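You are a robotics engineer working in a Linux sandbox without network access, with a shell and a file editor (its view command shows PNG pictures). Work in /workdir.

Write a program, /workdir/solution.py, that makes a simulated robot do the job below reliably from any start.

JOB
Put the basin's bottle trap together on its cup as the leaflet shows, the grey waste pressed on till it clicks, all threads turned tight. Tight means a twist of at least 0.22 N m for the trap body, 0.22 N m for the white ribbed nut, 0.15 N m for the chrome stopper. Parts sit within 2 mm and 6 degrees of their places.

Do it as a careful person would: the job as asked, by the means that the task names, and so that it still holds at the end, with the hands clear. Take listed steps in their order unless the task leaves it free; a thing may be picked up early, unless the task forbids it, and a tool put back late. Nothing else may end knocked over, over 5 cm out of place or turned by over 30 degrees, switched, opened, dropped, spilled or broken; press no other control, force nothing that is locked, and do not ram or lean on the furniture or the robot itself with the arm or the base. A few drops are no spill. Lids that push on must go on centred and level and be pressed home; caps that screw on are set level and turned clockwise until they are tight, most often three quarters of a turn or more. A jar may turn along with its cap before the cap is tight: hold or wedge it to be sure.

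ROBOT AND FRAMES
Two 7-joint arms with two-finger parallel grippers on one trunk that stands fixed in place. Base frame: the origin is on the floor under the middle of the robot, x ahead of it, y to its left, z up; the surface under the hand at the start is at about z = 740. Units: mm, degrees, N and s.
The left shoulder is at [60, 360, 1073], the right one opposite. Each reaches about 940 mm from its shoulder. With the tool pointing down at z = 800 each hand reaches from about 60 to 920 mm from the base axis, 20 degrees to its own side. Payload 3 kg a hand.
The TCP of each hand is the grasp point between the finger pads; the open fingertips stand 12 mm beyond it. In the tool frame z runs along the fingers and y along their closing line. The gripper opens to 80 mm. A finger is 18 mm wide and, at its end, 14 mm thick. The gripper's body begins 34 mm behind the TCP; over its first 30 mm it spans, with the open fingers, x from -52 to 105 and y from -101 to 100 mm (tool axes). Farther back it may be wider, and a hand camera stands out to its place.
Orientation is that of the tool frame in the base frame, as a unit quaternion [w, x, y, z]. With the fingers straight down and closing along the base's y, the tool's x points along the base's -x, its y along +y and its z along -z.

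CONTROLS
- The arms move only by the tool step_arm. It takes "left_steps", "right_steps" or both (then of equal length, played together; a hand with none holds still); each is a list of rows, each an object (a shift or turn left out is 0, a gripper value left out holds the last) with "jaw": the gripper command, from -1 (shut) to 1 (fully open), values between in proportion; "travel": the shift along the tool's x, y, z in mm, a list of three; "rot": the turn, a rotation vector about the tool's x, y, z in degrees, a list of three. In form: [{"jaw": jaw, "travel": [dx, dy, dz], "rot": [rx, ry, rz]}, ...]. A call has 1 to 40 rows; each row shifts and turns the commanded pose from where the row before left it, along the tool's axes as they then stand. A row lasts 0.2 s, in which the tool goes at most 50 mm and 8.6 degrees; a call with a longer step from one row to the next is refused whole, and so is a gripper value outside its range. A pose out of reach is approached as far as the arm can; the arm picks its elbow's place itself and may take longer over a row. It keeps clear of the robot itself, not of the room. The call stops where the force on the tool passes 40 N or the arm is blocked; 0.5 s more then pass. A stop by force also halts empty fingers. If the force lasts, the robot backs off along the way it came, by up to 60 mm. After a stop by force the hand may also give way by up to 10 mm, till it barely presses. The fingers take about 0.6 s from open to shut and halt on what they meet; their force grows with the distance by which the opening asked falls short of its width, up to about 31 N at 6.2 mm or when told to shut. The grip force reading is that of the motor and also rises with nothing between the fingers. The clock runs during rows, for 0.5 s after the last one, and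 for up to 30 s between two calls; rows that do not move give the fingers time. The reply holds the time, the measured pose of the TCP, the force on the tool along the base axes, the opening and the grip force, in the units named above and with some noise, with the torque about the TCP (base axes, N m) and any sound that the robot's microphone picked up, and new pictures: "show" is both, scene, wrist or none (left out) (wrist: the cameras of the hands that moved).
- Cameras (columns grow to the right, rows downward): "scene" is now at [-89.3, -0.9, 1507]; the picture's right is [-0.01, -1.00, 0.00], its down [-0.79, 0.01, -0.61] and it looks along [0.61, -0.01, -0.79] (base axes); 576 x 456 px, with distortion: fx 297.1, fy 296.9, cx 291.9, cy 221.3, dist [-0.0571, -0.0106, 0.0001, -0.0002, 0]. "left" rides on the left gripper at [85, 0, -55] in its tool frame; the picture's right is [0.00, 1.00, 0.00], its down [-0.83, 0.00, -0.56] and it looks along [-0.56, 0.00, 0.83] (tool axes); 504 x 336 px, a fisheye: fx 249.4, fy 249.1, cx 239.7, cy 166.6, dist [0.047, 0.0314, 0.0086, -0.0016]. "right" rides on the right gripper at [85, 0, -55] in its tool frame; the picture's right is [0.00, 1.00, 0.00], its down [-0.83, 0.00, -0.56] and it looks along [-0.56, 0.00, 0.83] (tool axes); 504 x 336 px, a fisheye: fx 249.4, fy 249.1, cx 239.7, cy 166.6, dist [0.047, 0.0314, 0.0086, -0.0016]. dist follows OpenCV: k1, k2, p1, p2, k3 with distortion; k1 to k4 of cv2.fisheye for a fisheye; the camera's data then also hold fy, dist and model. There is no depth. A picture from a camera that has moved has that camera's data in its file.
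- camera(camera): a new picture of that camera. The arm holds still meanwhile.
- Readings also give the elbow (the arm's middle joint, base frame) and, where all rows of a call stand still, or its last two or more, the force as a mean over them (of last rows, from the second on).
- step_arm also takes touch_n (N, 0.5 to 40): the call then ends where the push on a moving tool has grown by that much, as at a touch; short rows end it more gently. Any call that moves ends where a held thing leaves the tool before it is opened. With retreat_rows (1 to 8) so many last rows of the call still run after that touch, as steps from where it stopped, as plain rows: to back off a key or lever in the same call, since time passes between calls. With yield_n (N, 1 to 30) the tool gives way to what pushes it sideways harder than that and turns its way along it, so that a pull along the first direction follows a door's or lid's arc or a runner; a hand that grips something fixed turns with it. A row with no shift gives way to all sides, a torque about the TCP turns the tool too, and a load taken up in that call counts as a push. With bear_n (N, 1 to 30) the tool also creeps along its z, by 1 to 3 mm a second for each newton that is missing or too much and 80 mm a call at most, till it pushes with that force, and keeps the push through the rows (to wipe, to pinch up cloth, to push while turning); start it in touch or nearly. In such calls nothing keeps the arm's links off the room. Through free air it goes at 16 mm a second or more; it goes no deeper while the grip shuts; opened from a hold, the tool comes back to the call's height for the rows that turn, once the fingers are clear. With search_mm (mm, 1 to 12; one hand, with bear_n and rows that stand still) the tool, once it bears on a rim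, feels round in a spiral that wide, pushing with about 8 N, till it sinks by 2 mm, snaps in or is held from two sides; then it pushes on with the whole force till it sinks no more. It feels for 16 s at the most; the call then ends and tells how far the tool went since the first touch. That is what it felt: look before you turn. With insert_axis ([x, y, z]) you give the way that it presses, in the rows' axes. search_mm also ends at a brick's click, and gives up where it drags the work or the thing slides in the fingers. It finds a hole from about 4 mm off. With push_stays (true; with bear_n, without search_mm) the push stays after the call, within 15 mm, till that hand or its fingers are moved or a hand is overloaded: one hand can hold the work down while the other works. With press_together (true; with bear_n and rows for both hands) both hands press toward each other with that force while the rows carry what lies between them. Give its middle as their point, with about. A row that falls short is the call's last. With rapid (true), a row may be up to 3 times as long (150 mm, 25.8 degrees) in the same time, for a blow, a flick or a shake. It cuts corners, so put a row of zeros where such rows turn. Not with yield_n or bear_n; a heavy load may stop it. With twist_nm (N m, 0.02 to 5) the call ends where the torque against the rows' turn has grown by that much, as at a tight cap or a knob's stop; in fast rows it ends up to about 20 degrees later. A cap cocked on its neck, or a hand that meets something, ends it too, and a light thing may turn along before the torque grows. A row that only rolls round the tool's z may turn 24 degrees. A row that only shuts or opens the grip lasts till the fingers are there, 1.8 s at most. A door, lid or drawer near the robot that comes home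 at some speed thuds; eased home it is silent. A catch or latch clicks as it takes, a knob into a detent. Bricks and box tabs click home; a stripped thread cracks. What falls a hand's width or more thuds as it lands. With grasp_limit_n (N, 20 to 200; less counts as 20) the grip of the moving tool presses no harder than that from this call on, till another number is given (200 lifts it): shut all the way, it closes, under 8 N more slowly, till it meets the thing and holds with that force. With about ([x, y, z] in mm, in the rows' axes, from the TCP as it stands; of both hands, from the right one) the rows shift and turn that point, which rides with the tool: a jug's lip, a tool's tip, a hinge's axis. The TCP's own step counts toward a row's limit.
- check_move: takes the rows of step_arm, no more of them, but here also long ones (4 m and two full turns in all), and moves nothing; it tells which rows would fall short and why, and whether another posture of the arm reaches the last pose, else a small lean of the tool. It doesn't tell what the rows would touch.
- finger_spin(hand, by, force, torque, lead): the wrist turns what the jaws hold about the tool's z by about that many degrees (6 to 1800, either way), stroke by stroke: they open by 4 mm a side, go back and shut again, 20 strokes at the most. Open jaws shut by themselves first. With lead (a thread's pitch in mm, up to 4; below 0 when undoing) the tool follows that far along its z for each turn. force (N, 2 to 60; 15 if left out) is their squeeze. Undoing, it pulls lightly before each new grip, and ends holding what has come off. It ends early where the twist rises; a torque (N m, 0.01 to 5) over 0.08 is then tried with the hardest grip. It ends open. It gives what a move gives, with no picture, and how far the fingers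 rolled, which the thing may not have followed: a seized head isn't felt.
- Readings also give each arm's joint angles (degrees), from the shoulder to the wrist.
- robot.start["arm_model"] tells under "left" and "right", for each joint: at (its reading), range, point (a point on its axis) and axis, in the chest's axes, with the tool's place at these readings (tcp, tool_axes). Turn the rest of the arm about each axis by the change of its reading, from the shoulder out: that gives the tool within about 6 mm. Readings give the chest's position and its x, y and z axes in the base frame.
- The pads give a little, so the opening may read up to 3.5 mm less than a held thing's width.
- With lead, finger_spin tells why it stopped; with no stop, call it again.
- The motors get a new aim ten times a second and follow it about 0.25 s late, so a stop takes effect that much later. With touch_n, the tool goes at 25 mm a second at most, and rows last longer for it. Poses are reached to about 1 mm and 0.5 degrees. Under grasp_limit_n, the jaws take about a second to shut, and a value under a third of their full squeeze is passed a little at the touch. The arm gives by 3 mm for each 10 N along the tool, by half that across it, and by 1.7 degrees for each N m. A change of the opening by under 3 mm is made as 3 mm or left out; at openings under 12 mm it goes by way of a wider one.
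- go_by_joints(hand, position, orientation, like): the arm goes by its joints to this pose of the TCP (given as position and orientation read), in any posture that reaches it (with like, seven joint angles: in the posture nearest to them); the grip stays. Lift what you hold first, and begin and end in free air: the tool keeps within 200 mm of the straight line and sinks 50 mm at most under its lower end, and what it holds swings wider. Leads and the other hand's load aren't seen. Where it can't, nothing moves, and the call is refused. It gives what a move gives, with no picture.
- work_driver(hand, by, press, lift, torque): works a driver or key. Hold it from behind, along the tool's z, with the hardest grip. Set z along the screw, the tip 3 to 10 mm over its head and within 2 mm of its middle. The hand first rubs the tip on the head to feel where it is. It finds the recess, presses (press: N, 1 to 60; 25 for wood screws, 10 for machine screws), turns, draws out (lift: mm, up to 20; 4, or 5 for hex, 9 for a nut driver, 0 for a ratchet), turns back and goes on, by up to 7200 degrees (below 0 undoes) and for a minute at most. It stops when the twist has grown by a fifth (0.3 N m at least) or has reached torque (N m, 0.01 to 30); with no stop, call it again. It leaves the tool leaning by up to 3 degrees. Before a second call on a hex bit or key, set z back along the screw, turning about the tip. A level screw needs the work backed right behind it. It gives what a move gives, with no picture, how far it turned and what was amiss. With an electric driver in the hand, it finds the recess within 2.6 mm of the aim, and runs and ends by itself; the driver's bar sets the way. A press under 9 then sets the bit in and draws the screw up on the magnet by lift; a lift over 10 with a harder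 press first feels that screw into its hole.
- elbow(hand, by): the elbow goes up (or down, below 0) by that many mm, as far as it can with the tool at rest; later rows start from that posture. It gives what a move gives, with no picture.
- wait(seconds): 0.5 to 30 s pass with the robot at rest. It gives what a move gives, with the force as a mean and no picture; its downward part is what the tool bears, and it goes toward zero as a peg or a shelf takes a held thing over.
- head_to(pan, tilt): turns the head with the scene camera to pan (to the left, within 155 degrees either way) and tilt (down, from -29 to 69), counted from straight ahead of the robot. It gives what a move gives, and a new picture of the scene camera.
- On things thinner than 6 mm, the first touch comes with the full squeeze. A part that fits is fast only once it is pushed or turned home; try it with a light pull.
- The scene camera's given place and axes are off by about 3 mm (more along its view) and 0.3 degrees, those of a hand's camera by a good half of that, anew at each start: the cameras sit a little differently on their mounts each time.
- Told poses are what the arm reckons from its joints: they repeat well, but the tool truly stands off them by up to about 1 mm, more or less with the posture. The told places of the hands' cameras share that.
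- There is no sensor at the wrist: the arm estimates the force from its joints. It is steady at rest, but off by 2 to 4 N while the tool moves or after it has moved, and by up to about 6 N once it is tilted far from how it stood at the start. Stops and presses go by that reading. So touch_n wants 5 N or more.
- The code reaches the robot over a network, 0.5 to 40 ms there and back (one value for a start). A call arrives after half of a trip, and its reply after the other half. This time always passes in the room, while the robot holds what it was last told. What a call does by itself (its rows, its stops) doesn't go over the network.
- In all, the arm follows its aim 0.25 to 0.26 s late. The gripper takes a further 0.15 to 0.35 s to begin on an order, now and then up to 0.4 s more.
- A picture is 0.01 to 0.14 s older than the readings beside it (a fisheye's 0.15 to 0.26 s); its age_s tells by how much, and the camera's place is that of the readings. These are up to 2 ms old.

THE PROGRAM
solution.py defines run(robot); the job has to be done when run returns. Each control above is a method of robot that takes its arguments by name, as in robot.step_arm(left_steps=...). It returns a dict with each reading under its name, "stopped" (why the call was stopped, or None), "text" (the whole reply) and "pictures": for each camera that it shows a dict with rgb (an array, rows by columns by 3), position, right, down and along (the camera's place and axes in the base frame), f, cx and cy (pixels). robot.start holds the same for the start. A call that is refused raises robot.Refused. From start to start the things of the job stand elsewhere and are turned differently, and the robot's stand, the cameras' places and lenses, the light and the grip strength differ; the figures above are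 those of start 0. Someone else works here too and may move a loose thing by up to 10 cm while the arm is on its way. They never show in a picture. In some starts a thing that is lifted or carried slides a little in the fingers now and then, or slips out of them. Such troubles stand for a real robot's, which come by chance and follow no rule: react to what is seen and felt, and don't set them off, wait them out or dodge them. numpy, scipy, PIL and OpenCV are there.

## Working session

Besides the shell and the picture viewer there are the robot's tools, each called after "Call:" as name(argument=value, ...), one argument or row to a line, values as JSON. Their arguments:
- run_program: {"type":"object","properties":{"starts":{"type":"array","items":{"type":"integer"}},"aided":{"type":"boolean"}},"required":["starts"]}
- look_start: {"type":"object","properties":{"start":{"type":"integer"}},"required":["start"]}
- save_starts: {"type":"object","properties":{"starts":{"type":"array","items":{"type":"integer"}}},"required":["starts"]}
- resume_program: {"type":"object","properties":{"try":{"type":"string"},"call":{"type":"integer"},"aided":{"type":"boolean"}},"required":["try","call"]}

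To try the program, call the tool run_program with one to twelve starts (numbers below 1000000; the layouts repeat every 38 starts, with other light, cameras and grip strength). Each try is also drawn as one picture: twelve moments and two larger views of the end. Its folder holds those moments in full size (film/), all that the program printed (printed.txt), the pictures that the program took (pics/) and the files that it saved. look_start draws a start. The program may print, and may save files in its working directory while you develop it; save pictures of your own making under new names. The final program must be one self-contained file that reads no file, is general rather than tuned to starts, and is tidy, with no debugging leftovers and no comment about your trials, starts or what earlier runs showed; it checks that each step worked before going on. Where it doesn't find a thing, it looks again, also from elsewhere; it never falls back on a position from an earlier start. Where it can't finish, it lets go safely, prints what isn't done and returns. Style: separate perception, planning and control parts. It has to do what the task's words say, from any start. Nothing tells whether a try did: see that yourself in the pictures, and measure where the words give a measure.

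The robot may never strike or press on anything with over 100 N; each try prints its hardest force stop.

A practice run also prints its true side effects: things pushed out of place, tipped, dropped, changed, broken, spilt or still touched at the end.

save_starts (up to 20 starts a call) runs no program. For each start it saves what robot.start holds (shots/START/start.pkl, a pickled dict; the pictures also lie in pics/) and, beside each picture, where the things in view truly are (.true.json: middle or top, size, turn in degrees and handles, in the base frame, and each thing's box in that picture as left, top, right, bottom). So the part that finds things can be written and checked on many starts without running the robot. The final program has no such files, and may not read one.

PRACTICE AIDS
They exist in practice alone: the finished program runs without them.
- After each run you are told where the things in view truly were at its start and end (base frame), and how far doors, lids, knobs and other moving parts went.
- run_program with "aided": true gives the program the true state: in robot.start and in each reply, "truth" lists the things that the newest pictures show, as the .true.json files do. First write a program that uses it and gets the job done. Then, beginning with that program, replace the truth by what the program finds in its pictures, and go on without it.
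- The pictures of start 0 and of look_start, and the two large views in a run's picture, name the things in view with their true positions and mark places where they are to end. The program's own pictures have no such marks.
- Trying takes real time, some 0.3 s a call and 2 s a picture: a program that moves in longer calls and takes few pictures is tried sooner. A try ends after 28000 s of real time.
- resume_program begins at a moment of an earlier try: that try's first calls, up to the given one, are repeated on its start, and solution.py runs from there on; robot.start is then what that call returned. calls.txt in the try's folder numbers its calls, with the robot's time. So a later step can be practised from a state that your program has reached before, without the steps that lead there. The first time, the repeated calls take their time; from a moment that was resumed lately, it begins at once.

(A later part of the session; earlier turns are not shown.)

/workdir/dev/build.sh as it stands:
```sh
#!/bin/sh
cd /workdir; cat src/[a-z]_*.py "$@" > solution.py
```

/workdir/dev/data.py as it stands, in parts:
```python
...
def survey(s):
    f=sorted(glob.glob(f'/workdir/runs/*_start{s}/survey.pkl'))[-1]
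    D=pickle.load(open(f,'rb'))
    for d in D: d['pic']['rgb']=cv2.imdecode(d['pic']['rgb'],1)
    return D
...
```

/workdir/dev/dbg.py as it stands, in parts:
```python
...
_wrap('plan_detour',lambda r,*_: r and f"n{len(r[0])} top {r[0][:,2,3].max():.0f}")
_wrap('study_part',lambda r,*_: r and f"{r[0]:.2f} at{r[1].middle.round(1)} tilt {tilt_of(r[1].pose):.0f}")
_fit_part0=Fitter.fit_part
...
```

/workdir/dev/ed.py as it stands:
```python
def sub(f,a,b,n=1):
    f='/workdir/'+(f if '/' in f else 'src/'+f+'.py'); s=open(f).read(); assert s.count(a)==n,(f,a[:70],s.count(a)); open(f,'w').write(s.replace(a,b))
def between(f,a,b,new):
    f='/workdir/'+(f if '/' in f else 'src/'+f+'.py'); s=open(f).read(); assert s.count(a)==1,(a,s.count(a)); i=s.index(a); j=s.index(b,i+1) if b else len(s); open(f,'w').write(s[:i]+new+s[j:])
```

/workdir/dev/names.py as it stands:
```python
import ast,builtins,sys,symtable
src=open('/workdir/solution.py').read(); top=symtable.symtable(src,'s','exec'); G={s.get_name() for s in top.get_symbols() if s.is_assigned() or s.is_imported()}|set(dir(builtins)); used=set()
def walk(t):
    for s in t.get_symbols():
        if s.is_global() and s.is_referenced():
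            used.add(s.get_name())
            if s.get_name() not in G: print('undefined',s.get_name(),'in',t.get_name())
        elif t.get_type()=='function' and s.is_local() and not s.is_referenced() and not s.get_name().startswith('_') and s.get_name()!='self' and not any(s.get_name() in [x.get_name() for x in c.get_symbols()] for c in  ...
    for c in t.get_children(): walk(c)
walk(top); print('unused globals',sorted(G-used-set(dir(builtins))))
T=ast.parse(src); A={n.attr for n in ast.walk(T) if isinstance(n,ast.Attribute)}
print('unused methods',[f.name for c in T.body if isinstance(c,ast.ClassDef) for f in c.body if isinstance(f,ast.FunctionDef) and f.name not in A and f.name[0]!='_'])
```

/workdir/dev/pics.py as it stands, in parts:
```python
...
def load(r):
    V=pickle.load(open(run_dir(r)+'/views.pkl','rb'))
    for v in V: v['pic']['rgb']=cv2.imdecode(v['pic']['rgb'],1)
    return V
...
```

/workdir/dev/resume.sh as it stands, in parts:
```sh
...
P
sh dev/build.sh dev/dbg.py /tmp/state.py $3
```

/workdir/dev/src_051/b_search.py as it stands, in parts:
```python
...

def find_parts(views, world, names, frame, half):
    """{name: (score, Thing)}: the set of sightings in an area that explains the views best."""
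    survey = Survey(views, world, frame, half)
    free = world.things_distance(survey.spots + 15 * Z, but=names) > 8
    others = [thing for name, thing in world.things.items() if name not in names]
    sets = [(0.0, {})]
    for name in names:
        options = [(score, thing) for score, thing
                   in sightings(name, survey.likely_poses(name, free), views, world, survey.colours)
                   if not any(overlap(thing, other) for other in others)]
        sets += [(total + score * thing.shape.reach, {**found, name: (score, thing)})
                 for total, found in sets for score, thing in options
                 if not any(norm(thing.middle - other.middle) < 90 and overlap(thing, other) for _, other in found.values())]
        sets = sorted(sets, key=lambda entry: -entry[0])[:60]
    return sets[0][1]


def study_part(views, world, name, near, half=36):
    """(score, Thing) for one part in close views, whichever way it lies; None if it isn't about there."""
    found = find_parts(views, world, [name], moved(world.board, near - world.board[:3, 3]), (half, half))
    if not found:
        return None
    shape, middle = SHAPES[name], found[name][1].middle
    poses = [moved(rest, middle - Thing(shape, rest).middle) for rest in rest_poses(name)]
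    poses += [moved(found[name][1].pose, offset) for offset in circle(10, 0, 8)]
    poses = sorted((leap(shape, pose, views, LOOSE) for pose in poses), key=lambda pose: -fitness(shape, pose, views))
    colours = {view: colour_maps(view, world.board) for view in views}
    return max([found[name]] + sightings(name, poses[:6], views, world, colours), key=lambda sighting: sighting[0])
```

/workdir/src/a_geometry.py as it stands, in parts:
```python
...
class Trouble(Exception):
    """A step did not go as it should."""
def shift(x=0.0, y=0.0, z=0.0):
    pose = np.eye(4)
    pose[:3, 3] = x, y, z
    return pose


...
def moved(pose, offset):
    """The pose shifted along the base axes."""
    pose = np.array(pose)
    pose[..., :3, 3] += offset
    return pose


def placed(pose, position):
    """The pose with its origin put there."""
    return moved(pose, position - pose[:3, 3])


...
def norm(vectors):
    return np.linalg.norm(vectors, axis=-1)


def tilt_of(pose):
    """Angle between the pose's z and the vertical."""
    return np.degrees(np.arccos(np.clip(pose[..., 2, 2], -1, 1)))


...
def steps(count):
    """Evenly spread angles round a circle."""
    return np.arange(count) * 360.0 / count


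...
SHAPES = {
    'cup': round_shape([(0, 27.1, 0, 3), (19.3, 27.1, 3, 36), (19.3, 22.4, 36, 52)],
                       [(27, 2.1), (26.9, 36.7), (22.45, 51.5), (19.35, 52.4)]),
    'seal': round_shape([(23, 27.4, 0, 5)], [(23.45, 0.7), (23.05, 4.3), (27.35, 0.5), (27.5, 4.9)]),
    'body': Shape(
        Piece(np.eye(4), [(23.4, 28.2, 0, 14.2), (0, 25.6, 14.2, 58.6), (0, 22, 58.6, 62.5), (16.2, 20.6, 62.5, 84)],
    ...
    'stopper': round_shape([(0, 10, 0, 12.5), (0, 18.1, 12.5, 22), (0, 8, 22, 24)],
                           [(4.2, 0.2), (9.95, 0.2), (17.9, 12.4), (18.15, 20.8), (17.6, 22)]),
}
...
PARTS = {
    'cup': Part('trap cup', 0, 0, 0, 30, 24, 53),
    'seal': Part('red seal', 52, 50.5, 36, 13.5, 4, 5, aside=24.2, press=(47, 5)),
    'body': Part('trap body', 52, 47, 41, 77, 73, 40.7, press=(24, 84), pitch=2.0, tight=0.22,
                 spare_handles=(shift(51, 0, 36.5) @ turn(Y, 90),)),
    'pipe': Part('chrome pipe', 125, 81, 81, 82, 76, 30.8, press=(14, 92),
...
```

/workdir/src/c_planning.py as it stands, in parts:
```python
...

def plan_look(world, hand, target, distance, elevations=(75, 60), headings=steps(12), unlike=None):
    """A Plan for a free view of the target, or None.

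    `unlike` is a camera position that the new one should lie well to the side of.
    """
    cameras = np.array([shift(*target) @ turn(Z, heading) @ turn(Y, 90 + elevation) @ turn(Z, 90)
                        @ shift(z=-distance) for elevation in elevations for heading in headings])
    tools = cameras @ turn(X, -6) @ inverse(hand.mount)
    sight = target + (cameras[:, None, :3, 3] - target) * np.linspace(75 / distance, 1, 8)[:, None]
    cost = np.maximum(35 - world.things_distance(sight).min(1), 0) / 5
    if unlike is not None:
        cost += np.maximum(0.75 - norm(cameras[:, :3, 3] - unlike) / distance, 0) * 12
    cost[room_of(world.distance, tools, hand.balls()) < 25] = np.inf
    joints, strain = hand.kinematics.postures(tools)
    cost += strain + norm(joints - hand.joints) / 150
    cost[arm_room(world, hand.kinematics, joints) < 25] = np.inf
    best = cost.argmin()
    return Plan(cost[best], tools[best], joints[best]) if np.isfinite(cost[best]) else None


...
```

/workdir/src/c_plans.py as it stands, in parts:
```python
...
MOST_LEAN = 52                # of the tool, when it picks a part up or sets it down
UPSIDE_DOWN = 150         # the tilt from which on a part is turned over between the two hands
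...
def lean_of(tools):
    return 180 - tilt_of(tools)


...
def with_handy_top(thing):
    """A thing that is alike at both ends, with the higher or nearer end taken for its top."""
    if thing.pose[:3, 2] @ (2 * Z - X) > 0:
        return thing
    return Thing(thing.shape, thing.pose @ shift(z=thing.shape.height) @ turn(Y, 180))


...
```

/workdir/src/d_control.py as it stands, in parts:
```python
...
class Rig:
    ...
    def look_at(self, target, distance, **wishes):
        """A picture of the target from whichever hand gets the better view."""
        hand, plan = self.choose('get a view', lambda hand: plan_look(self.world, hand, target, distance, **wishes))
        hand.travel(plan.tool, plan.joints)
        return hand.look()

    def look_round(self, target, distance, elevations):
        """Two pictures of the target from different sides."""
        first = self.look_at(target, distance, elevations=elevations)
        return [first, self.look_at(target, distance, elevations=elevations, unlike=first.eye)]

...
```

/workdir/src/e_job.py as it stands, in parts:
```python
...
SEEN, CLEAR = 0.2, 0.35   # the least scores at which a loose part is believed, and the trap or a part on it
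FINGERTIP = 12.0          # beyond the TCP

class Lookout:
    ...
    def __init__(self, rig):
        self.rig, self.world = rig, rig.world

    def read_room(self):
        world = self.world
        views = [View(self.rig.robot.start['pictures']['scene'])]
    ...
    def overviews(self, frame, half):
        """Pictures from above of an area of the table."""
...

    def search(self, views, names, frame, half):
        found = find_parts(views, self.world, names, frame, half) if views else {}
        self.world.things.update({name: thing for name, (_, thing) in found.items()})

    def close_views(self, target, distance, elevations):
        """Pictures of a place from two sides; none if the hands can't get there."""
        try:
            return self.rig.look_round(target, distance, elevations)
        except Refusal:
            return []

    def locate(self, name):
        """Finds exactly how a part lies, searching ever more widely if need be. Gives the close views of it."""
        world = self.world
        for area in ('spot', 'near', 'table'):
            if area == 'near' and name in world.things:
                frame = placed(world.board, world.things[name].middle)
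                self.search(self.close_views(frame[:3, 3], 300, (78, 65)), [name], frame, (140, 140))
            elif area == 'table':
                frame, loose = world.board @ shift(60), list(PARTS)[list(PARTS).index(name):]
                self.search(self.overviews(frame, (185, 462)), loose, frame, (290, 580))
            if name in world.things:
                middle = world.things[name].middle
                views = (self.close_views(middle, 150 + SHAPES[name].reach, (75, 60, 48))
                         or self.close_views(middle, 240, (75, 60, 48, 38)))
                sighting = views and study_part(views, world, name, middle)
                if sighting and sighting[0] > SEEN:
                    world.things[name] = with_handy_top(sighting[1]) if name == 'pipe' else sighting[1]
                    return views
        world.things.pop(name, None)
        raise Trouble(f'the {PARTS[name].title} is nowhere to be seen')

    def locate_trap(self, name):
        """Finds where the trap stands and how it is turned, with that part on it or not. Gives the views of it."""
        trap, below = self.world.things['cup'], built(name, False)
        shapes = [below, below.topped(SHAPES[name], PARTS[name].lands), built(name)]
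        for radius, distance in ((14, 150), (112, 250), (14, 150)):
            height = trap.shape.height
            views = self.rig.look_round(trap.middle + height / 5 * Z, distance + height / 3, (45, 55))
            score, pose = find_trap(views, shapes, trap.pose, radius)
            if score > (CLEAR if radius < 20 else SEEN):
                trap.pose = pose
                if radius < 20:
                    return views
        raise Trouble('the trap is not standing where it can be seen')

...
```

```bash
cd /workdir && export OMP_NUM_THREADS=1 OPENBLAS_NUM_THREADS=1 && PYTHONPATH=dev python - <<'E'
from ed import sub, between
sub('a_geometry',"[(4.2, 0.2), (9.95, 0.2), (17.9, 12.4)","[(4.2, 0.6), (10.15, 0), (17.9, 12.4)")
sub('c_planning',"headings=steps(12), unlike=None):","headings=steps(12), unlike=()):")
sub('c_planning',"`unlike` is a camera position that the new one should lie well to the side of.","`unlike` are views that the new one should lie well to the side of.")
sub('c_planning',"""    if unlike is not None:
        cost += np.maximum(0.75 - norm(cameras[:, :3, 3] - unlike) / distance, 0) * 12
""","""    for view in unlike:
        cost += np.maximum(0.75 - norm(cameras[:, :3, 3] - view.eye) / distance, 0) * 12
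""")
sub('d_control',"unlike=first.eye)","unlike=[first])")
sub('e_job',"FINGERTIP = 12.0 ","SURE = 0.45               # the score under which a loose part gets a third look\nFINGERTIP = 12.0 ")
between('e_job','    def search(self','    def close_views','''    def search(self, views, names, frame, half):
        found = find_parts(views, self.world, names, frame, half, self.false_leads[-3:]) if views else {}
        self.world.things.update({name: thing for name, (_, thing) in found.items()})

''')
between('e_job','    def locate(self','    def locate_trap','''    def study(self, name):
        """Looks closely at where a part is thought to be. Gives the views; none if it is not about there."""
        middle, elevations = self.world.things[name].middle, (75, 60, 48)
        views = (self.close_views(middle, 150 + SHAPES[name].reach, elevations)
                 or self.close_views(middle, 240, (*elevations, 38)))
        score, thing = study_part(views, self.world, name, middle)
        if SEEN < score < SURE:
            with contextlib.suppress(Refusal):
                views += [self.rig.look_at(thing.middle, norm(views[0].eye - middle), elevations=elevations, unlike=views)]
            score, thing = study_part(views, self.world, name, thing.middle)
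        if score < SEEN:
            return []
        self.world.things[name] = with_handy_top(thing) if name == 'pipe' else thing
        return views

    def locate(self, name):
        """Finds exactly how a part lies, searching ever more widely if need be. Gives the close views of it."""
        world = self.world
        for area in ('spot', 'near', 'table'):
            if area == 'near' and name in world.things:
                frame = placed(world.board, world.things[name].middle)
                self.search(self.close_views(frame[:3, 3], 300, (78, 65)), [name], frame, (140, 140))
            elif area == 'table':
                frame, loose = world.board @ shift(60), list(PARTS)[list(PARTS).index(name):]
                self.search(self.overviews(frame, (185, 462)), loose, frame, (290, 580))
            if name in world.things and (views := self.study(name)):
                self.false_leads.clear()
                return views
        if name in world.things:
            self.false_leads.append(world.things.pop(name).middle)
        raise Trouble(f'the {PARTS[name].title} is nowhere to be seen')

''')
sub('e_job',"""        self.rig, self.world = rig, rig.world

    def read_room""","""        self.rig, self.world = rig, rig.world
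        self.false_leads = []     # places where a missing part seemed to be from afar, but was not

    def read_room""")
sub('b_search','''def find_parts(views, world, names, frame, half):
    """{name: (score, Thing)}: the set of sightings in an area that explains the views best."""
''','''def find_parts(views, world, names, frame, half, ruled_out=()):
    """{name: (score, Thing)}: the set of sightings in an area, but for some places, that explains the views best."""
''')
sub('b_search',"""but=names) > 8
""","""but=names) > 8
    for place in ruled_out:
        free &= norm((survey.spots - place)[..., :2]) > 25
""")
sub('b_search','''whichever way it lies; None if it isn't about there."""
    found = find_parts(views, world, [name], moved(world.board, near - world.board[:3, 3]), (half, half))
    if not found:
        return None
''','''whichever way it lies."""
    found = views and find_parts(views, world, [name], placed(world.board, near), (half, half))
    if not found:
        return 0.0, None
''')
sub('dev/dbg.py',"lambda r,*_: r and f\"{r[0]:.2f} at{r[1].middle","lambda r,*_: r[1] and f\"{r[0]:.2f} at{r[1].middle")
E
sh dev/build.sh dev/dbg.py && python -c "import solution" && python dev/names.py | grep -v "unused local"; python dev/t_sim.py 0 0 051_start3 051_start26 051_start23 | cut -c1-900; cp -r src dev/src_053
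```

```text
undefined STATE in _resume
unused globals []
unused methods []
051_start3 cup t0l0 [497.  20.] (2s) | seal t0l0 ^77 (1s) | body t93l90 ^73 t93l45 ^41 t0l0 ^100 (15s) | pipe t0l0 ^97 (1s) | washer t17r0 ^101 (1s) | nut t0r0 ^172 (1s) | waste t0r0 ^104 (1s) | gasket t0r0 ^162 (1s) | strainer t0l0 ^123 (1s) | stopper t0l0 ^111 (1s)
051_start26 cup t0r0 [550.  65.] (1s) | seal t0r0 ^68 (1s) | body t104l100 ^46 t93l45 ^42 t0l0 ^73 (12s) | pipe t0l0 ^113 (1s) | washer t28l22 ^48 t0l0 ^86 (4s) | nut t18l0 ^87 (1s) | waste t138r128 ^43 t138l98 ^50 t73l30 ^51 t0l0 ^96 (16s) | gasket t0r0 ^146 (0s) | strainer t0r0 ^115 (1s) | stopper t0l0 ^98 (1s)
051_start23 cup t0r0 [ 564. -180.] (2s) | seal t0r0 ^66 (1s) | body t93r45 ^41 t0l0 ^58 (5s) | pipe t0l0 ^116 (1s) | washer t30l0 ^113 (1s) | nut t0l0 ^87 (1s) | waste t138r142 ^73 t138r112 ^50 t73r30 ^50 t0r0 ^96 (14s) | gasket t0r0 ^131 (0s) | strainer t0r0 ^134 (1s) | stopper t0l0 ^117 (1s)
```

```bash
cd /workdir && export OMP_NUM_THREADS=1 OPENBLAS_NUM_THREADS=1 && PYTHONPATH=dev python - <<'E'
from ed import sub, between
sub('c_plans'," if tilt_of(pose) > UPSIDE_DOWN else ()"," if lean_of(pose) < MOST_LEAN else ()")
sub('c_plans',"UPSIDE_DOWN = 150         # the tilt from which on a part is turned over between the two hands\n","")
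sub('e_job',"lean_of(hand.load.pose) > UPSIDE_DOWN and","lean_of(hand.load.pose) > 160 and")
E
python dev/t_sim.py 0 0 051_start26:waste 050_start23:waste 050_start22:waste | cut -c1-900; sh dev/build.sh dev/dbg.py && python -c "import solution"
```

```text
051_start26 waste t138rP180 ^45 t138rP180 ^55 t138rP180 ^55 t138rP180 ^55 t138rP180 ^55 t138rP180 ^55 FAIL loop (30s)
050_start23 waste t138r142 ^78 t138r112 ^50 t73r30 ^50 t0r0 ^96 (14s)
050_start22 waste t138rP180 ^48 t138rP180 ^55 t138rP180 ^55 t138rP180 ^55 t138rP180 ^55 t138rP180 ^55 FAIL loop (31s)
```

Call:
run_program(
  starts=[3,23,26,13,14,15,21,24,25,27,28,29],
  aided=true,
)

```text
start 3: the program ran to its end; ended at 1375 s after 757 calls; force stops 1, the hardest at 40 N; side effects: none; picture: runs/053_start3/film.png
truly, at the start (base frame, mm): trap cup middle [477.0, 63.0, 776.0], turned 126.0 degrees; red seal middle [483.0, 271.0, 760.0], turned -87.0 degrees; chrome pipe middle [590.0, 284.0, 796.0], turned -17.0 degrees; blue washer middle [650.0, -215.0, 750.0], turned -25.0 degrees; black gasket middle [646.0, -131.0, 761.0], turned -87.0 degrees; chrome strainer middle [672.0, 207.0, 756.0], turned -124.0 degrees; trap body middle [672.0, 373.0, 775.0], turned 105.0 degrees; white ribbed nut middle [450.0, 153.0, 761.0], turned -61.0 degrees; grey waste middle [679.0, 92.0, 775.0], turned -130.0 degrees; chrome stopper middle [472.0, 402.0, 762.0], turned -126.0 degrees; trap parts board middle [562.0, 125.0, 749.0], turned -87.0 degrees; trap leaflet middle [858.0, 91.0, 873.0], turned -85.0 degrees
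truly, at the end (base frame, mm): trap cup middle [505.0, 18.0, 776.0], turned 126.0 degrees; red seal middle [505.0, 18.0, 788.0], turned -43.0 degrees; chrome pipe middle [505.0, 18.0, 877.0], turned -169.0 degrees; black gasket middle [504.0, 18.0, 937.0], turned 164.0 degrees; chrome strainer middle [505.0, 18.0, 938.0], turned 0.0 degrees; trap body middle [504.0, 3.0, 833.0], turned -93.0 degrees; white ribbed nut middle [505.0, 18.0, 877.0], turned 4.0 degrees; grey waste middle [505.0, 18.0, 930.0], turned 130.0 degrees; chrome stopper middle [505.0, 18.0, 956.0], turned -9.0 degrees
755 The trap is put together.
calls 757 pictures 136 cpu 115

start 23: the program ran to its end; ended at 1606 s after 881 calls; force stops 0; side effects: none; picture: runs/053_start23/film.png
truly, at the start (base frame, mm): trap cup middle [545.0, -149.0, 776.0], turned -144.0 degrees; red seal middle [533.0, 41.0, 760.0], turned -103.0 degrees; chrome pipe middle [693.0, -63.0, 796.0], turned 80.0 degrees; blue washer middle [393.0, -256.0, 754.0], turned 132.0 degrees; black gasket middle [581.0, -390.0, 761.0], turned -103.0 degrees; chrome strainer middle [623.0, -2.0, 756.0], turned 33.0 degrees; trap body middle [458.0, -88.0, 775.0], turned 3.0 degrees; white ribbed nut middle [501.0, 141.0, 761.0], turned 179.0 degrees; grey waste middle [753.0, -278.0, 761.0], turned 58.0 degrees; chrome stopper middle [445.0, -175.0, 762.0], turned -149.0 degrees; trap parts board middle [569.0, -121.0, 749.0], turned -103.0 degrees
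truly, at the end (base frame, mm): trap cup middle [570.0, -187.0, 776.0], turned 136.0 degrees; red seal middle [569.0, -187.0, 788.0], turned -175.0 degrees; chrome pipe middle [570.0, -187.0, 877.0], turned -97.0 degrees; black gasket middle [569.0, -186.0, 937.0], turned 10.0 degrees; chrome strainer middle [569.0, -186.0, 938.0], turned -114.0 degrees; trap body middle [579.0, -199.0, 833.0], turned -52.0 degrees; white ribbed nut middle [570.0, -187.0, 877.0], turned -168.0 degrees; grey waste middle [570.0, -187.0, 930.0], turned -52.0 degrees; chrome stopper middle [570.0, -187.0, 956.0], turned 32.0 degrees
139 While fitting the trap body: the right hand was stopped: stopped in row 1 (right hand): the held thing left the tool; the commanded pose is now the measured one.
168 While fitting the trap body: the left hand was stopped: stopped in row 5 (left hand): the held thing left the tool; the commanded pose is now the measured one.
320 While fitting the chrome pipe: the right hand was stopped: stopped in row 5 (right hand): the held thing left the tool; the commanded pose is now the measured one.
878 The trap is put together.
calls 881 pictures 165 cpu 161

start 26: the program ran to its end; ended at 1436 s after 798 calls; force stops 0; side effects: none; picture: runs/053_start26/film.png
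truly, at the start (base frame, mm): trap cup middle [460.0, 0.0, 776.0], turned 30.0 degrees; red seal middle [484.0, 212.0, 760.0], turned -87.0 degrees; chrome pipe middle [590.0, 222.0, 796.0], turned -102.0 degrees; blue washer middle [712.0, -42.0, 753.0], turned -35.0 degrees; black gasket middle [645.0, -190.0, 761.0], turned -87.0 degrees; chrome strainer middle [410.0, 293.0, 756.0], turned 161.0 degrees; trap body middle [728.0, 180.0, 767.0], turned 69.0 degrees; white ribbed nut middle [412.0, 383.0, 758.0], turned -116.0 degrees; grey waste middle [486.0, -339.0, 761.0], turned -37.0 degrees; chrome stopper middle [701.0, 303.0, 752.0], turned 65.0 degrees; trap parts board middle [561.0, 66.0, 749.0], turned -87.0 degrees; trap leaflet middle [942.0, 143.0, 873.0], turned -89.0 degrees
truly, at the end (base frame, mm): trap cup middle [564.0, 72.0, 776.0], turned -50.0 degrees; red seal middle [563.0, 71.0, 788.0], turned -113.0 degrees; chrome pipe middle [563.0, 73.0, 877.0], turned 120.0 degrees; black gasket middle [564.0, 72.0, 937.0], turned 83.0 degrees; chrome strainer middle [563.0, 73.0, 938.0], turned -75.0 degrees; trap body middle [577.0, 65.0, 833.0], turned -29.0 degrees; white ribbed nut middle [564.0, 72.0, 877.0], turned 161.0 degrees; grey waste middle [564.0, 72.0, 930.0], turned 68.0 degrees; chrome stopper middle [564.0, 72.0, 956.0], turned -164.0 degrees
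796 The trap is put together.
calls 798 pictures 141 cpu 114

start 13: the program ran to its end; ended at 1604 s after 878 calls; force stops 0; side effects: none; picture: runs/053_start13/film.png
truly, at the start (base frame, mm): trap cup middle [702.0, 7.0, 776.0], turned 178.0 degrees; red seal middle [619.0, 95.0, 760.0], turned -93.0 degrees; chrome pipe middle [816.0, 26.0, 796.0], turned 72.0 degrees; blue washer middle [844.0, -163.0, 744.0], turned 22.0 degrees; black gasket middle [741.0, -321.0, 761.0], turned -93.0 degrees; chrome strainer middle [555.0, -95.0, 756.0], turned 177.0 degrees; trap body middle [803.0, 155.0, 775.0], turned -79.0 degrees; white ribbed nut middle [692.0, 239.0, 761.0], turned 11.0 degrees; grey waste middle [537.0, -309.0, 775.0], turned -97.0 degrees; chrome stopper middle [532.0, 46.0, 752.0], turned 52.0 degrees; trap parts board middle [682.0, -58.0, 749.0], turned -93.0 degrees
truly, at the end (base frame, mm): trap cup middle [681.0, -32.0, 776.0], turned -20.0 degrees; chrome pipe middle [681.0, -32.0, 877.0], turned -167.0 degrees; black gasket middle [681.0, -32.0, 937.0], turned 37.0 degrees; chrome strainer middle [682.0, -32.0, 938.0], turned -15.0 degrees; trap body middle [670.0, -43.0, 833.0], turned -136.0 degrees; white ribbed nut middle [681.0, -32.0, 877.0], turned 152.0 degrees; grey waste middle [681.0, -32.0, 930.0], turned 147.0 degrees; chrome stopper middle [681.0, -32.0, 956.0], turned -4.0 degrees
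38 While fitting the trap cup: the left hand was stopped: stopped in row 4 (left hand): the held thing left the tool; the commanded pose is now the measured one.
347 While fitting the blue washer: the blue washer no longer lies as it did.
366 While fitting the blue washer: the fingers met something on the way to the blue washer.
376 While fitting the blue washer: the fingers met something on the way to the blue washer.
390 While fitting the blue washer: the right hand was stopped: stopped in row 7 (right hand): the held thing left the tool; the commanded pose is now the measured one.
561 While fitting the grey waste: the right hand was stopped: stopped in row 5 (right hand): the held thing left the tool; the commanded pose is now the measured one.
876 The trap is put together.
calls 878 pictures 163 cpu 125

start 14: the program ran to its end; ended at 1332 s after 731 calls; force stops 1, the hardest at 50 N; side effects: none; picture: runs/053_start14/film.png
truly, at the start (base frame, mm): trap cup middle [508.0, -118.0, 776.0], turned 56.0 degrees; red seal middle [531.0, 80.0, 760.0], turned -93.0 degrees; chrome pipe middle [641.0, -72.0, 796.0], turned -96.0 degrees; blue washer middle [473.0, -352.0, 754.0], turned 107.0 degrees; black gasket middle [652.0, -336.0, 761.0], turned -93.0 degrees; chrome strainer middle [691.0, -230.0, 756.0], turned 53.0 degrees; trap body middle [465.0, 216.0, 772.0], turned -135.0 degrees; white ribbed nut middle [471.0, -27.0, 761.0], turned -63.0 degrees; grey waste middle [601.0, -192.0, 775.0], turned -63.0 degrees; chrome stopper middle [736.0, 156.0, 762.0], turned 101.0 degrees; trap parts board middle [594.0, -73.0, 749.0], turned -93.0 degrees
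truly, at the end (base frame, mm): trap cup middle [700.0, 21.0, 776.0], turned 170.0 degrees; red seal middle [700.0, 22.0, 788.0], turned 49.0 degrees; chrome pipe middle [700.0, 21.0, 877.0], turned 166.0 degrees; black gasket middle [699.0, 21.0, 937.0], turned 134.0 degrees; chrome strainer middle [700.0, 20.0, 938.0], turned -72.0 degrees; trap body middle [687.0, 29.0, 833.0], turned 149.0 degrees; white ribbed nut middle [700.0, 21.0, 877.0], turned -25.0 degrees; grey waste middle [700.0, 21.0, 930.0], turned -173.0 degrees; chrome stopper middle [700.0, 21.0, 956.0], turned 92.0 degrees
729 The trap is put together.
calls 731 pictures 132 cpu 97

start 15: the program ran to its end; ended at 1411 s after 774 calls; force stops 0; side effects: none; picture: runs/053_start15/film.png
truly, at the start (base frame, mm): trap cup middle [473.0, -108.0, 776.0], turned -100.0 degrees; red seal middle [482.0, 114.0, 760.0], turned -95.0 degrees; chrome pipe middle [410.0, -20.0, 796.0], turned -52.0 degrees; blue washer middle [398.0, -181.0, 754.0], turned 23.0 degrees; black gasket middle [582.0, -307.0, 761.0], turned -95.0 degrees; chrome strainer middle [690.0, -85.0, 747.0], turned -75.0 degrees; trap body middle [716.0, 122.0, 770.0], turned -71.0 degrees; white ribbed nut middle [400.0, 158.0, 757.0], turned 25.0 degrees; grey waste middle [402.0, -356.0, 775.0], turned 178.0 degrees; chrome stopper middle [542.0, 89.0, 762.0], turned 103.0 degrees; trap parts board middle [537.0, -41.0, 749.0], turned -95.0 degrees
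truly, at the end (base frame, mm): trap cup middle [505.0, -111.0, 776.0], turned -14.0 degrees; red seal middle [505.0, -111.0, 788.0], turned -7.0 degrees; chrome pipe middle [505.0, -111.0, 877.0], turned 139.0 degrees; black gasket middle [505.0, -111.0, 937.0], turned 120.0 degrees; chrome strainer middle [505.0, -111.0, 938.0], turned -165.0 degrees; trap body middle [499.0, -97.0, 833.0], turned 115.0 degrees; white ribbed nut middle [505.0, -111.0, 877.0], turned 38.0 degrees; grey waste middle [505.0, -111.0, 930.0], turned -119.0 degrees; chrome stopper middle [505.0, -111.0, 956.0], turned 31.0 degrees
59 While fitting the red seal: the left hand was stopped: stopped in row 6 (left hand): the held thing left the tool; the commanded pose is now the measured one.
135 While fitting the trap body: the left hand was stopped: stopped in row 6 (left hand): the held thing left the tool; the commanded pose is now the measured one.
772 The trap is put together.
calls 774 pictures 139 cpu 103

start 21: the program ran to its end; ended at 1586 s after 845 calls; force stops 0; side effects: none; picture: runs/053_start21/film.png
truly, at the start (base frame, mm): trap cup middle [528.0, -206.0, 776.0], turned 53.0 degrees; red seal middle [567.0, -15.0, 760.0], turned -103.0 degrees; chrome pipe middle [759.0, -197.0, 786.0], turned 71.0 degrees; blue washer middle [455.0, -62.0, 744.0], turned -63.0 degrees; black gasket middle [613.0, -445.0, 761.0], turned -103.0 degrees; chrome strainer middle [686.0, -112.0, 756.0], turned -36.0 degrees; trap body middle [771.0, 100.0, 774.0], turned 34.0 degrees; white ribbed nut middle [581.0, 178.0, 758.0], turned -43.0 degrees; grey waste middle [707.0, -466.0, 765.0], turned 120.0 degrees; chrome stopper middle [595.0, -344.0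, 762.0], turned 80.0 degrees; trap parts board middle [602.0, -176.0, 749.0], turned -103.0 degrees
truly, at the end (base frame, mm): trap cup middle [650.0, 62.0, 776.0], turned -35.0 degrees; red seal middle [650.0, 61.0, 788.0], turned 102.0 degrees; chrome pipe middle [650.0, 62.0, 877.0], turned -55.0 degrees; black gasket middle [650.0, 62.0, 937.0], turned 17.0 degrees; chrome strainer middle [650.0, 62.0, 938.0], turned 37.0 degrees; trap body middle [641.0, 75.0, 833.0], turned 124.0 degrees; white ribbed nut middle [650.0, 62.0, 877.0], turned 134.0 degrees; grey waste middle [650.0, 62.0, 930.0], turned -22.0 degrees; chrome stopper middle [650.0, 62.0, 956.0], turned 166.0 degrees
143 While fitting the trap body: the left hand was stopped: stopped in row 1 (left hand): the held thing left the tool; the commanded pose is now the measured one.
290 While fitting the chrome pipe: the right hand was stopped: stopped in row 5 (right hand): the held thing left the tool; the commanded pose is now the measured one.
610 While fitting the chrome strainer: the right hand was stopped: stopped in row 6 (right hand): the held thing left the tool; the commanded pose is now the measured one.
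682 While fitting the chrome stopper: the right hand was stopped: stopped (right hand): the held thing left the tool; the commanded pose is now the measured one.
843 The trap is put together.
calls 845 pictures 156 cpu 136

start 24: the program ran to its end; ended at 2903 s after 1546 calls; force stops 0; side effects: none; picture: runs/053_start24/film.png
truly, at the start (base frame, mm): trap cup middle [610.0, -205.0, 776.0], turned 16.0 degrees; red seal middle [632.0, -46.0, 760.0], turned -101.0 degrees; chrome pipe middle [513.0, -189.0, 786.0], turned -130.0 degrees; blue washer middle [828.0, -187.0, 751.0], turned 175.0 degrees; black gasket middle [690.0, -475.0, 761.0], turned -101.0 degrees; chrome strainer middle [550.0, -109.0, 756.0], turned 84.0 degrees; trap body middle [783.0, 114.0, 771.0], turned -76.0 degrees; white ribbed nut middle [568.0, 33.0, 759.0], turned -39.0 degrees; grey waste middle [805.0, -362.0, 765.0], turned 165.0 degrees; chrome stopper middle [732.0, -147.0, 762.0], turned 106.0 degrees; trap parts board middle [672.0, -206.0, 749.0], turned -101.0 degrees
truly, at the end (base frame, mm): trap cup middle [681.0, 67.0, 776.0], turned -168.0 degrees; red seal middle [680.0, 67.0, 788.0], turned 49.0 degrees; chrome pipe middle [681.0, 67.0, 877.0], turned -64.0 degrees; black gasket middle [646.0, -355.0, 753.0], turned -137.0 degrees; chrome strainer middle [551.0, -109.0, 756.0], turned 84.0 degrees; trap body middle [695.0, 73.0, 833.0], turned 23.0 degrees; white ribbed nut middle [681.0, 67.0, 877.0], turned -169.0 degrees; grey waste middle [681.0, 67.0, 930.0], turned 5.0 degrees; chrome stopper middle [733.0, -147.0, 762.0], turned 106.0 degrees
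706 While fitting the grey waste: the left hand was stopped: stopped in row 5 (left hand): the held thing left the tool; the commanded pose is now the measured one.
894 While fitting the black gasket: the black gasket cannot be gripped straight.
1000 While fitting the black gasket: the black gasket cannot be gripped straight.
1012 While fitting the black gasket: the right hand was stopped: stopped in row 5 (right hand): the held thing left the tool; the commanded pose is now the measured one.
1119 While fitting the black gasket: the black gasket cannot be gripped straight.
1225 While fitting the black gasket: the black gasket cannot be gripped straight.
1331 While fitting the black gasket: the black gasket cannot be gripped straight.
1437 While fitting the black gasket: the black gasket cannot be gripped straight.
1543 While fitting the black gasket: the black gasket cannot be gripped straight.
1544 Stopped, because the black gasket could not be fitted. Not fitted: black gasket, chrome strainer, chrome stopper.
calls 1546 pictures 283 cpu 218

start 25: the program ran to its end; ended at 1542 s after 849 calls; force stops 0; side effects: none; picture: runs/053_start25/film.png
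truly, at the start (base frame, mm): trap cup middle [526.0, -16.0, 776.0], turned -59.0 degrees; red seal middle [461.0, 151.0, 760.0], turned -95.0 degrees; chrome pipe middle [559.0, -108.0, 796.0], turned 139.0 degrees; blue washer middle [370.0, -36.0, 753.0], turned 171.0 degrees; black gasket middle [565.0, -269.0, 761.0], turned -95.0 degrees; chrome strainer middle [570.0, 135.0, 756.0], turned 42.0 degrees; trap body middle [580.0, 289.0, 775.0], turned -71.0 degrees; white ribbed nut middle [415.0, 329.0, 758.0], turned 54.0 degrees; grey waste middle [629.0, -118.0, 775.0], turned 167.0 degrees; chrome stopper middle [672.0, -19.0, 752.0], turned -106.0 degrees; trap parts board middle [518.0, -4.0, 749.0], turned -95.0 degrees; trap leaflet middle [875.0, 70.0, 873.0], turned -105.0 degrees
truly, at the end (base frame, mm): trap cup middle [475.0, 4.0, 776.0], turned -147.0 degrees; red seal middle [476.0, 3.0, 788.0], turned -47.0 degrees; chrome pipe middle [475.0, 3.0, 877.0], turned -65.0 degrees; black gasket middle [475.0, 4.0, 937.0], turned -29.0 degrees; chrome strainer middle [475.0, 3.0, 938.0], turned 167.0 degrees; trap body middle [485.0, -8.0, 833.0], turned -50.0 degrees; white ribbed nut middle [475.0, 3.0, 877.0], turned -36.0 degrees; grey waste middle [475.0, 3.0, 930.0], turned -80.0 degrees; chrome stopper middle [475.0, 3.0, 956.0], turned 170.0 degrees
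67 While fitting the red seal: the left hand was stopped: stopped in row 3 (left hand): the held thing left the tool; the commanded pose is now the measured one.
342 While fitting the blue washer: the left hand was stopped: stopped in row 4 (left hand): the held thing left the tool; the commanded pose is now the measured one.
671 While fitting the chrome stopper: the left hand was stopped: stopped in row 5 (left hand): the held thing left the tool; the commanded pose is now the measured one.
847 The trap is put together.
calls 849 pictures 156 cpu 123

start 27: the program ran to its end; ended at 1537 s after 836 calls; force stops 0; side effects: none; picture: runs/053_start27/film.png
truly, at the start (base frame, mm): trap cup middle [677.0, 186.0, 776.0], turned -86.0 degrees; red seal middle [595.0, 231.0, 760.0], turned -78.0 degrees; chrome pipe middle [736.0, 209.0, 796.0], turned 22.0 degrees; blue washer middle [726.0, -66.0, 754.0], turned 148.0 degrees; black gasket middle [818.0, -140.0, 761.0], turned -78.0 degrees; chrome strainer middle [563.0, 119.0, 756.0], turned -98.0 degrees; trap body middle [754.0, 392.0, 774.0], turned -76.0 degrees; white ribbed nut middle [816.0, 249.0, 758.0], turned 53.0 degrees; grey waste middle [558.0, -42.0, 769.0], turned 38.0 degrees; chrome stopper middle [618.0, -174.0, 762.0], turned 82.0 degrees; trap parts board middle [695.0, 99.0, 749.0], turned -78.0 degrees
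truly, at the end (base frame, mm): trap cup middle [680.0, 54.0, 776.0], turned -164.0 degrees; red seal middle [680.0, 53.0, 788.0], turned 148.0 degrees; chrome pipe middle [680.0, 54.0, 877.0], turned 145.0 degrees; black gasket middle [680.0, 54.0, 937.0], turned 144.0 degrees; chrome strainer middle [680.0, 54.0, 938.0], turned -26.0 degrees; trap body middle [693.0, 47.0, 833.0], turned -28.0 degrees; white ribbed nut middle [680.0, 54.0, 877.0], turned 49.0 degrees; grey waste middle [680.0, 54.0, 930.0], turned -131.0 degrees; chrome stopper middle [680.0, 54.0, 956.0], turned -56.0 degrees
128 While fitting the trap body: the left hand was stopped: stopped in row 5 (left hand): the held thing left the tool; the commanded pose is now the measured one.
676 While fitting the chrome stopper: the right hand was stopped: stopped in row 5 (right hand): the held thing left the tool; the commanded pose is now the measured one.
834 The trap is put together.
calls 836 pictures 150 cpu 135

start 28: the program ran to its end; ended at 1790 s after 982 calls; force stops 0; side effects: none; picture: runs/053_start28/film.png
truly, at the start (base frame, mm): trap cup middle [691.0, 126.0, 776.0], turned 42.0 degrees; red seal middle [605.0, 204.0, 760.0], turned -82.0 degrees; chrome pipe middle [535.0, 37.0, 786.0], turned 100.0 degrees; blue washer middle [604.0, -174.0, 754.0], turned 158.0 degrees; black gasket middle [802.0, -182.0, 761.0], turned -82.0 degrees; chrome strainer middle [640.0, 397.0, 753.0], turned 20.0 degrees; trap body middle [824.0, 298.0, 767.0], turned -88.0 degrees; white ribbed nut middle [556.0, 340.0, 761.0], turned -116.0 degrees; grey waste middle [701.0, -48.0, 775.0], turned -101.0 degrees; chrome stopper middle [847.0, 138.0, 752.0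], turned 17.0 degrees; trap parts board middle [696.0, 66.0, 749.0], turned -82.0 degrees
truly, at the end (base frame, mm): trap cup middle [658.0, 94.0, 776.0], turned 130.0 degrees; red seal middle [658.0, 95.0, 788.0], turned -38.0 degrees; chrome pipe middle [658.0, 94.0, 877.0], turned 32.0 degrees; black gasket middle [658.0, 94.0, 937.0], turned 62.0 degrees; chrome strainer middle [659.0, 94.0, 938.0], turned 20.0 degrees; trap body middle [645.0, 102.0, 833.0], turned 152.0 degrees; white ribbed nut middle [658.0, 94.0, 877.0], turned -31.0 degrees; grey waste middle [658.0, 94.0, 930.0], turned 140.0 degrees; chrome stopper middle [658.0, 94.0, 956.0], turned -84.0 degrees
319 While fitting the blue washer: the right hand was stopped: stopped in row 5 (right hand): the held thing left the tool; the commanded pose is now the measured one.
362 While fitting the blue washer: the left hand was stopped: stopped in row 6 (left hand): the held thing left the tool; the commanded pose is now the measured one.
644 While fitting the chrome strainer: the left hand was stopped: stopped in row 5 (left hand): the held thing left the tool; the commanded pose is now the measured one.
680 While fitting the chrome strainer: the fingers shut to 30 mm on the chrome strainer.
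694 While fitting the chrome strainer: the chrome strainer no longer lies as it did.
713 While fitting the chrome strainer: the fingers shut to 43 mm on the chrome strainer.
727 While fitting the chrome strainer: the chrome strainer no longer lies as it did.
980 The trap is put together.
calls 982 pictures 176 cpu 137

start 29: the program ran to its end; ended at 1268 s after 722 calls; force stops 0; side effects: none; picture: runs/053_start29/film.png
truly, at the start (base frame, mm): trap cup middle [554.0, -83.0, 776.0], turned 10.0 degrees; red seal middle [505.0, 129.0, 760.0], turned -87.0 degrees; chrome pipe middle [621.0, -79.0, 796.0], turned 14.0 degrees; blue washer middle [428.0, -2.0, 750.0], turned -158.0 degrees; black gasket middle [664.0, -274.0, 761.0], turned -87.0 degrees; chrome strainer middle [637.0, 53.0, 756.0], turned -174.0 degrees; trap body middle [656.0, 260.0, 775.0], turned 180.0 degrees; white ribbed nut middle [439.0, 263.0, 761.0], turned -42.0 degrees; grey waste middle [528.0, -247.0, 775.0], turned -51.0 degrees; chrome stopper middle [712.0, 184.0, 762.0], turned -31.0 degrees; trap parts board middle [582.0, -18.0, 749.0], turned -87.0 degrees
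truly, at the end (base frame, mm): trap cup middle [503.0, -101.0, 776.0], turned -72.0 degrees; red seal middle [502.0, -102.0, 788.0], turned -151.0 degrees; chrome pipe middle [503.0, -101.0, 877.0], turned -166.0 degrees; black gasket middle [503.0, -102.0, 937.0], turned 47.0 degrees; chrome strainer middle [503.0, -101.0, 938.0], turned -104.0 degrees; trap body middle [513.0, -113.0, 833.0], turned -50.0 degrees; white ribbed nut middle [503.0, -101.0, 877.0], turned 30.0 degrees; grey waste middle [503.0, -101.0, 930.0], turned 3.0 degrees; chrome stopper middle [503.0, -101.0, 956.0], turned 68.0 degrees
719 The trap is put together.
calls 722 pictures 134 cpu 106
```

```bash
cd /workdir && wc -l src/*.py && ls runs | tail -15
```

```text
   409 src/a_geometry.py
   251 src/b_perception.py
   231 src/b_search.py
    98 src/b_tracking.py
   237 src/c_planning.py
   307 src/c_plans.py
   291 src/d_control.py
   542 src/e_job.py
  2366 total
052_start2
052_start6
052_start7
053_start13
053_start14
053_start15
053_start21
053_start23
053_start24
053_start25
053_start26
053_start27
053_start28
053_start29
053_start3
```

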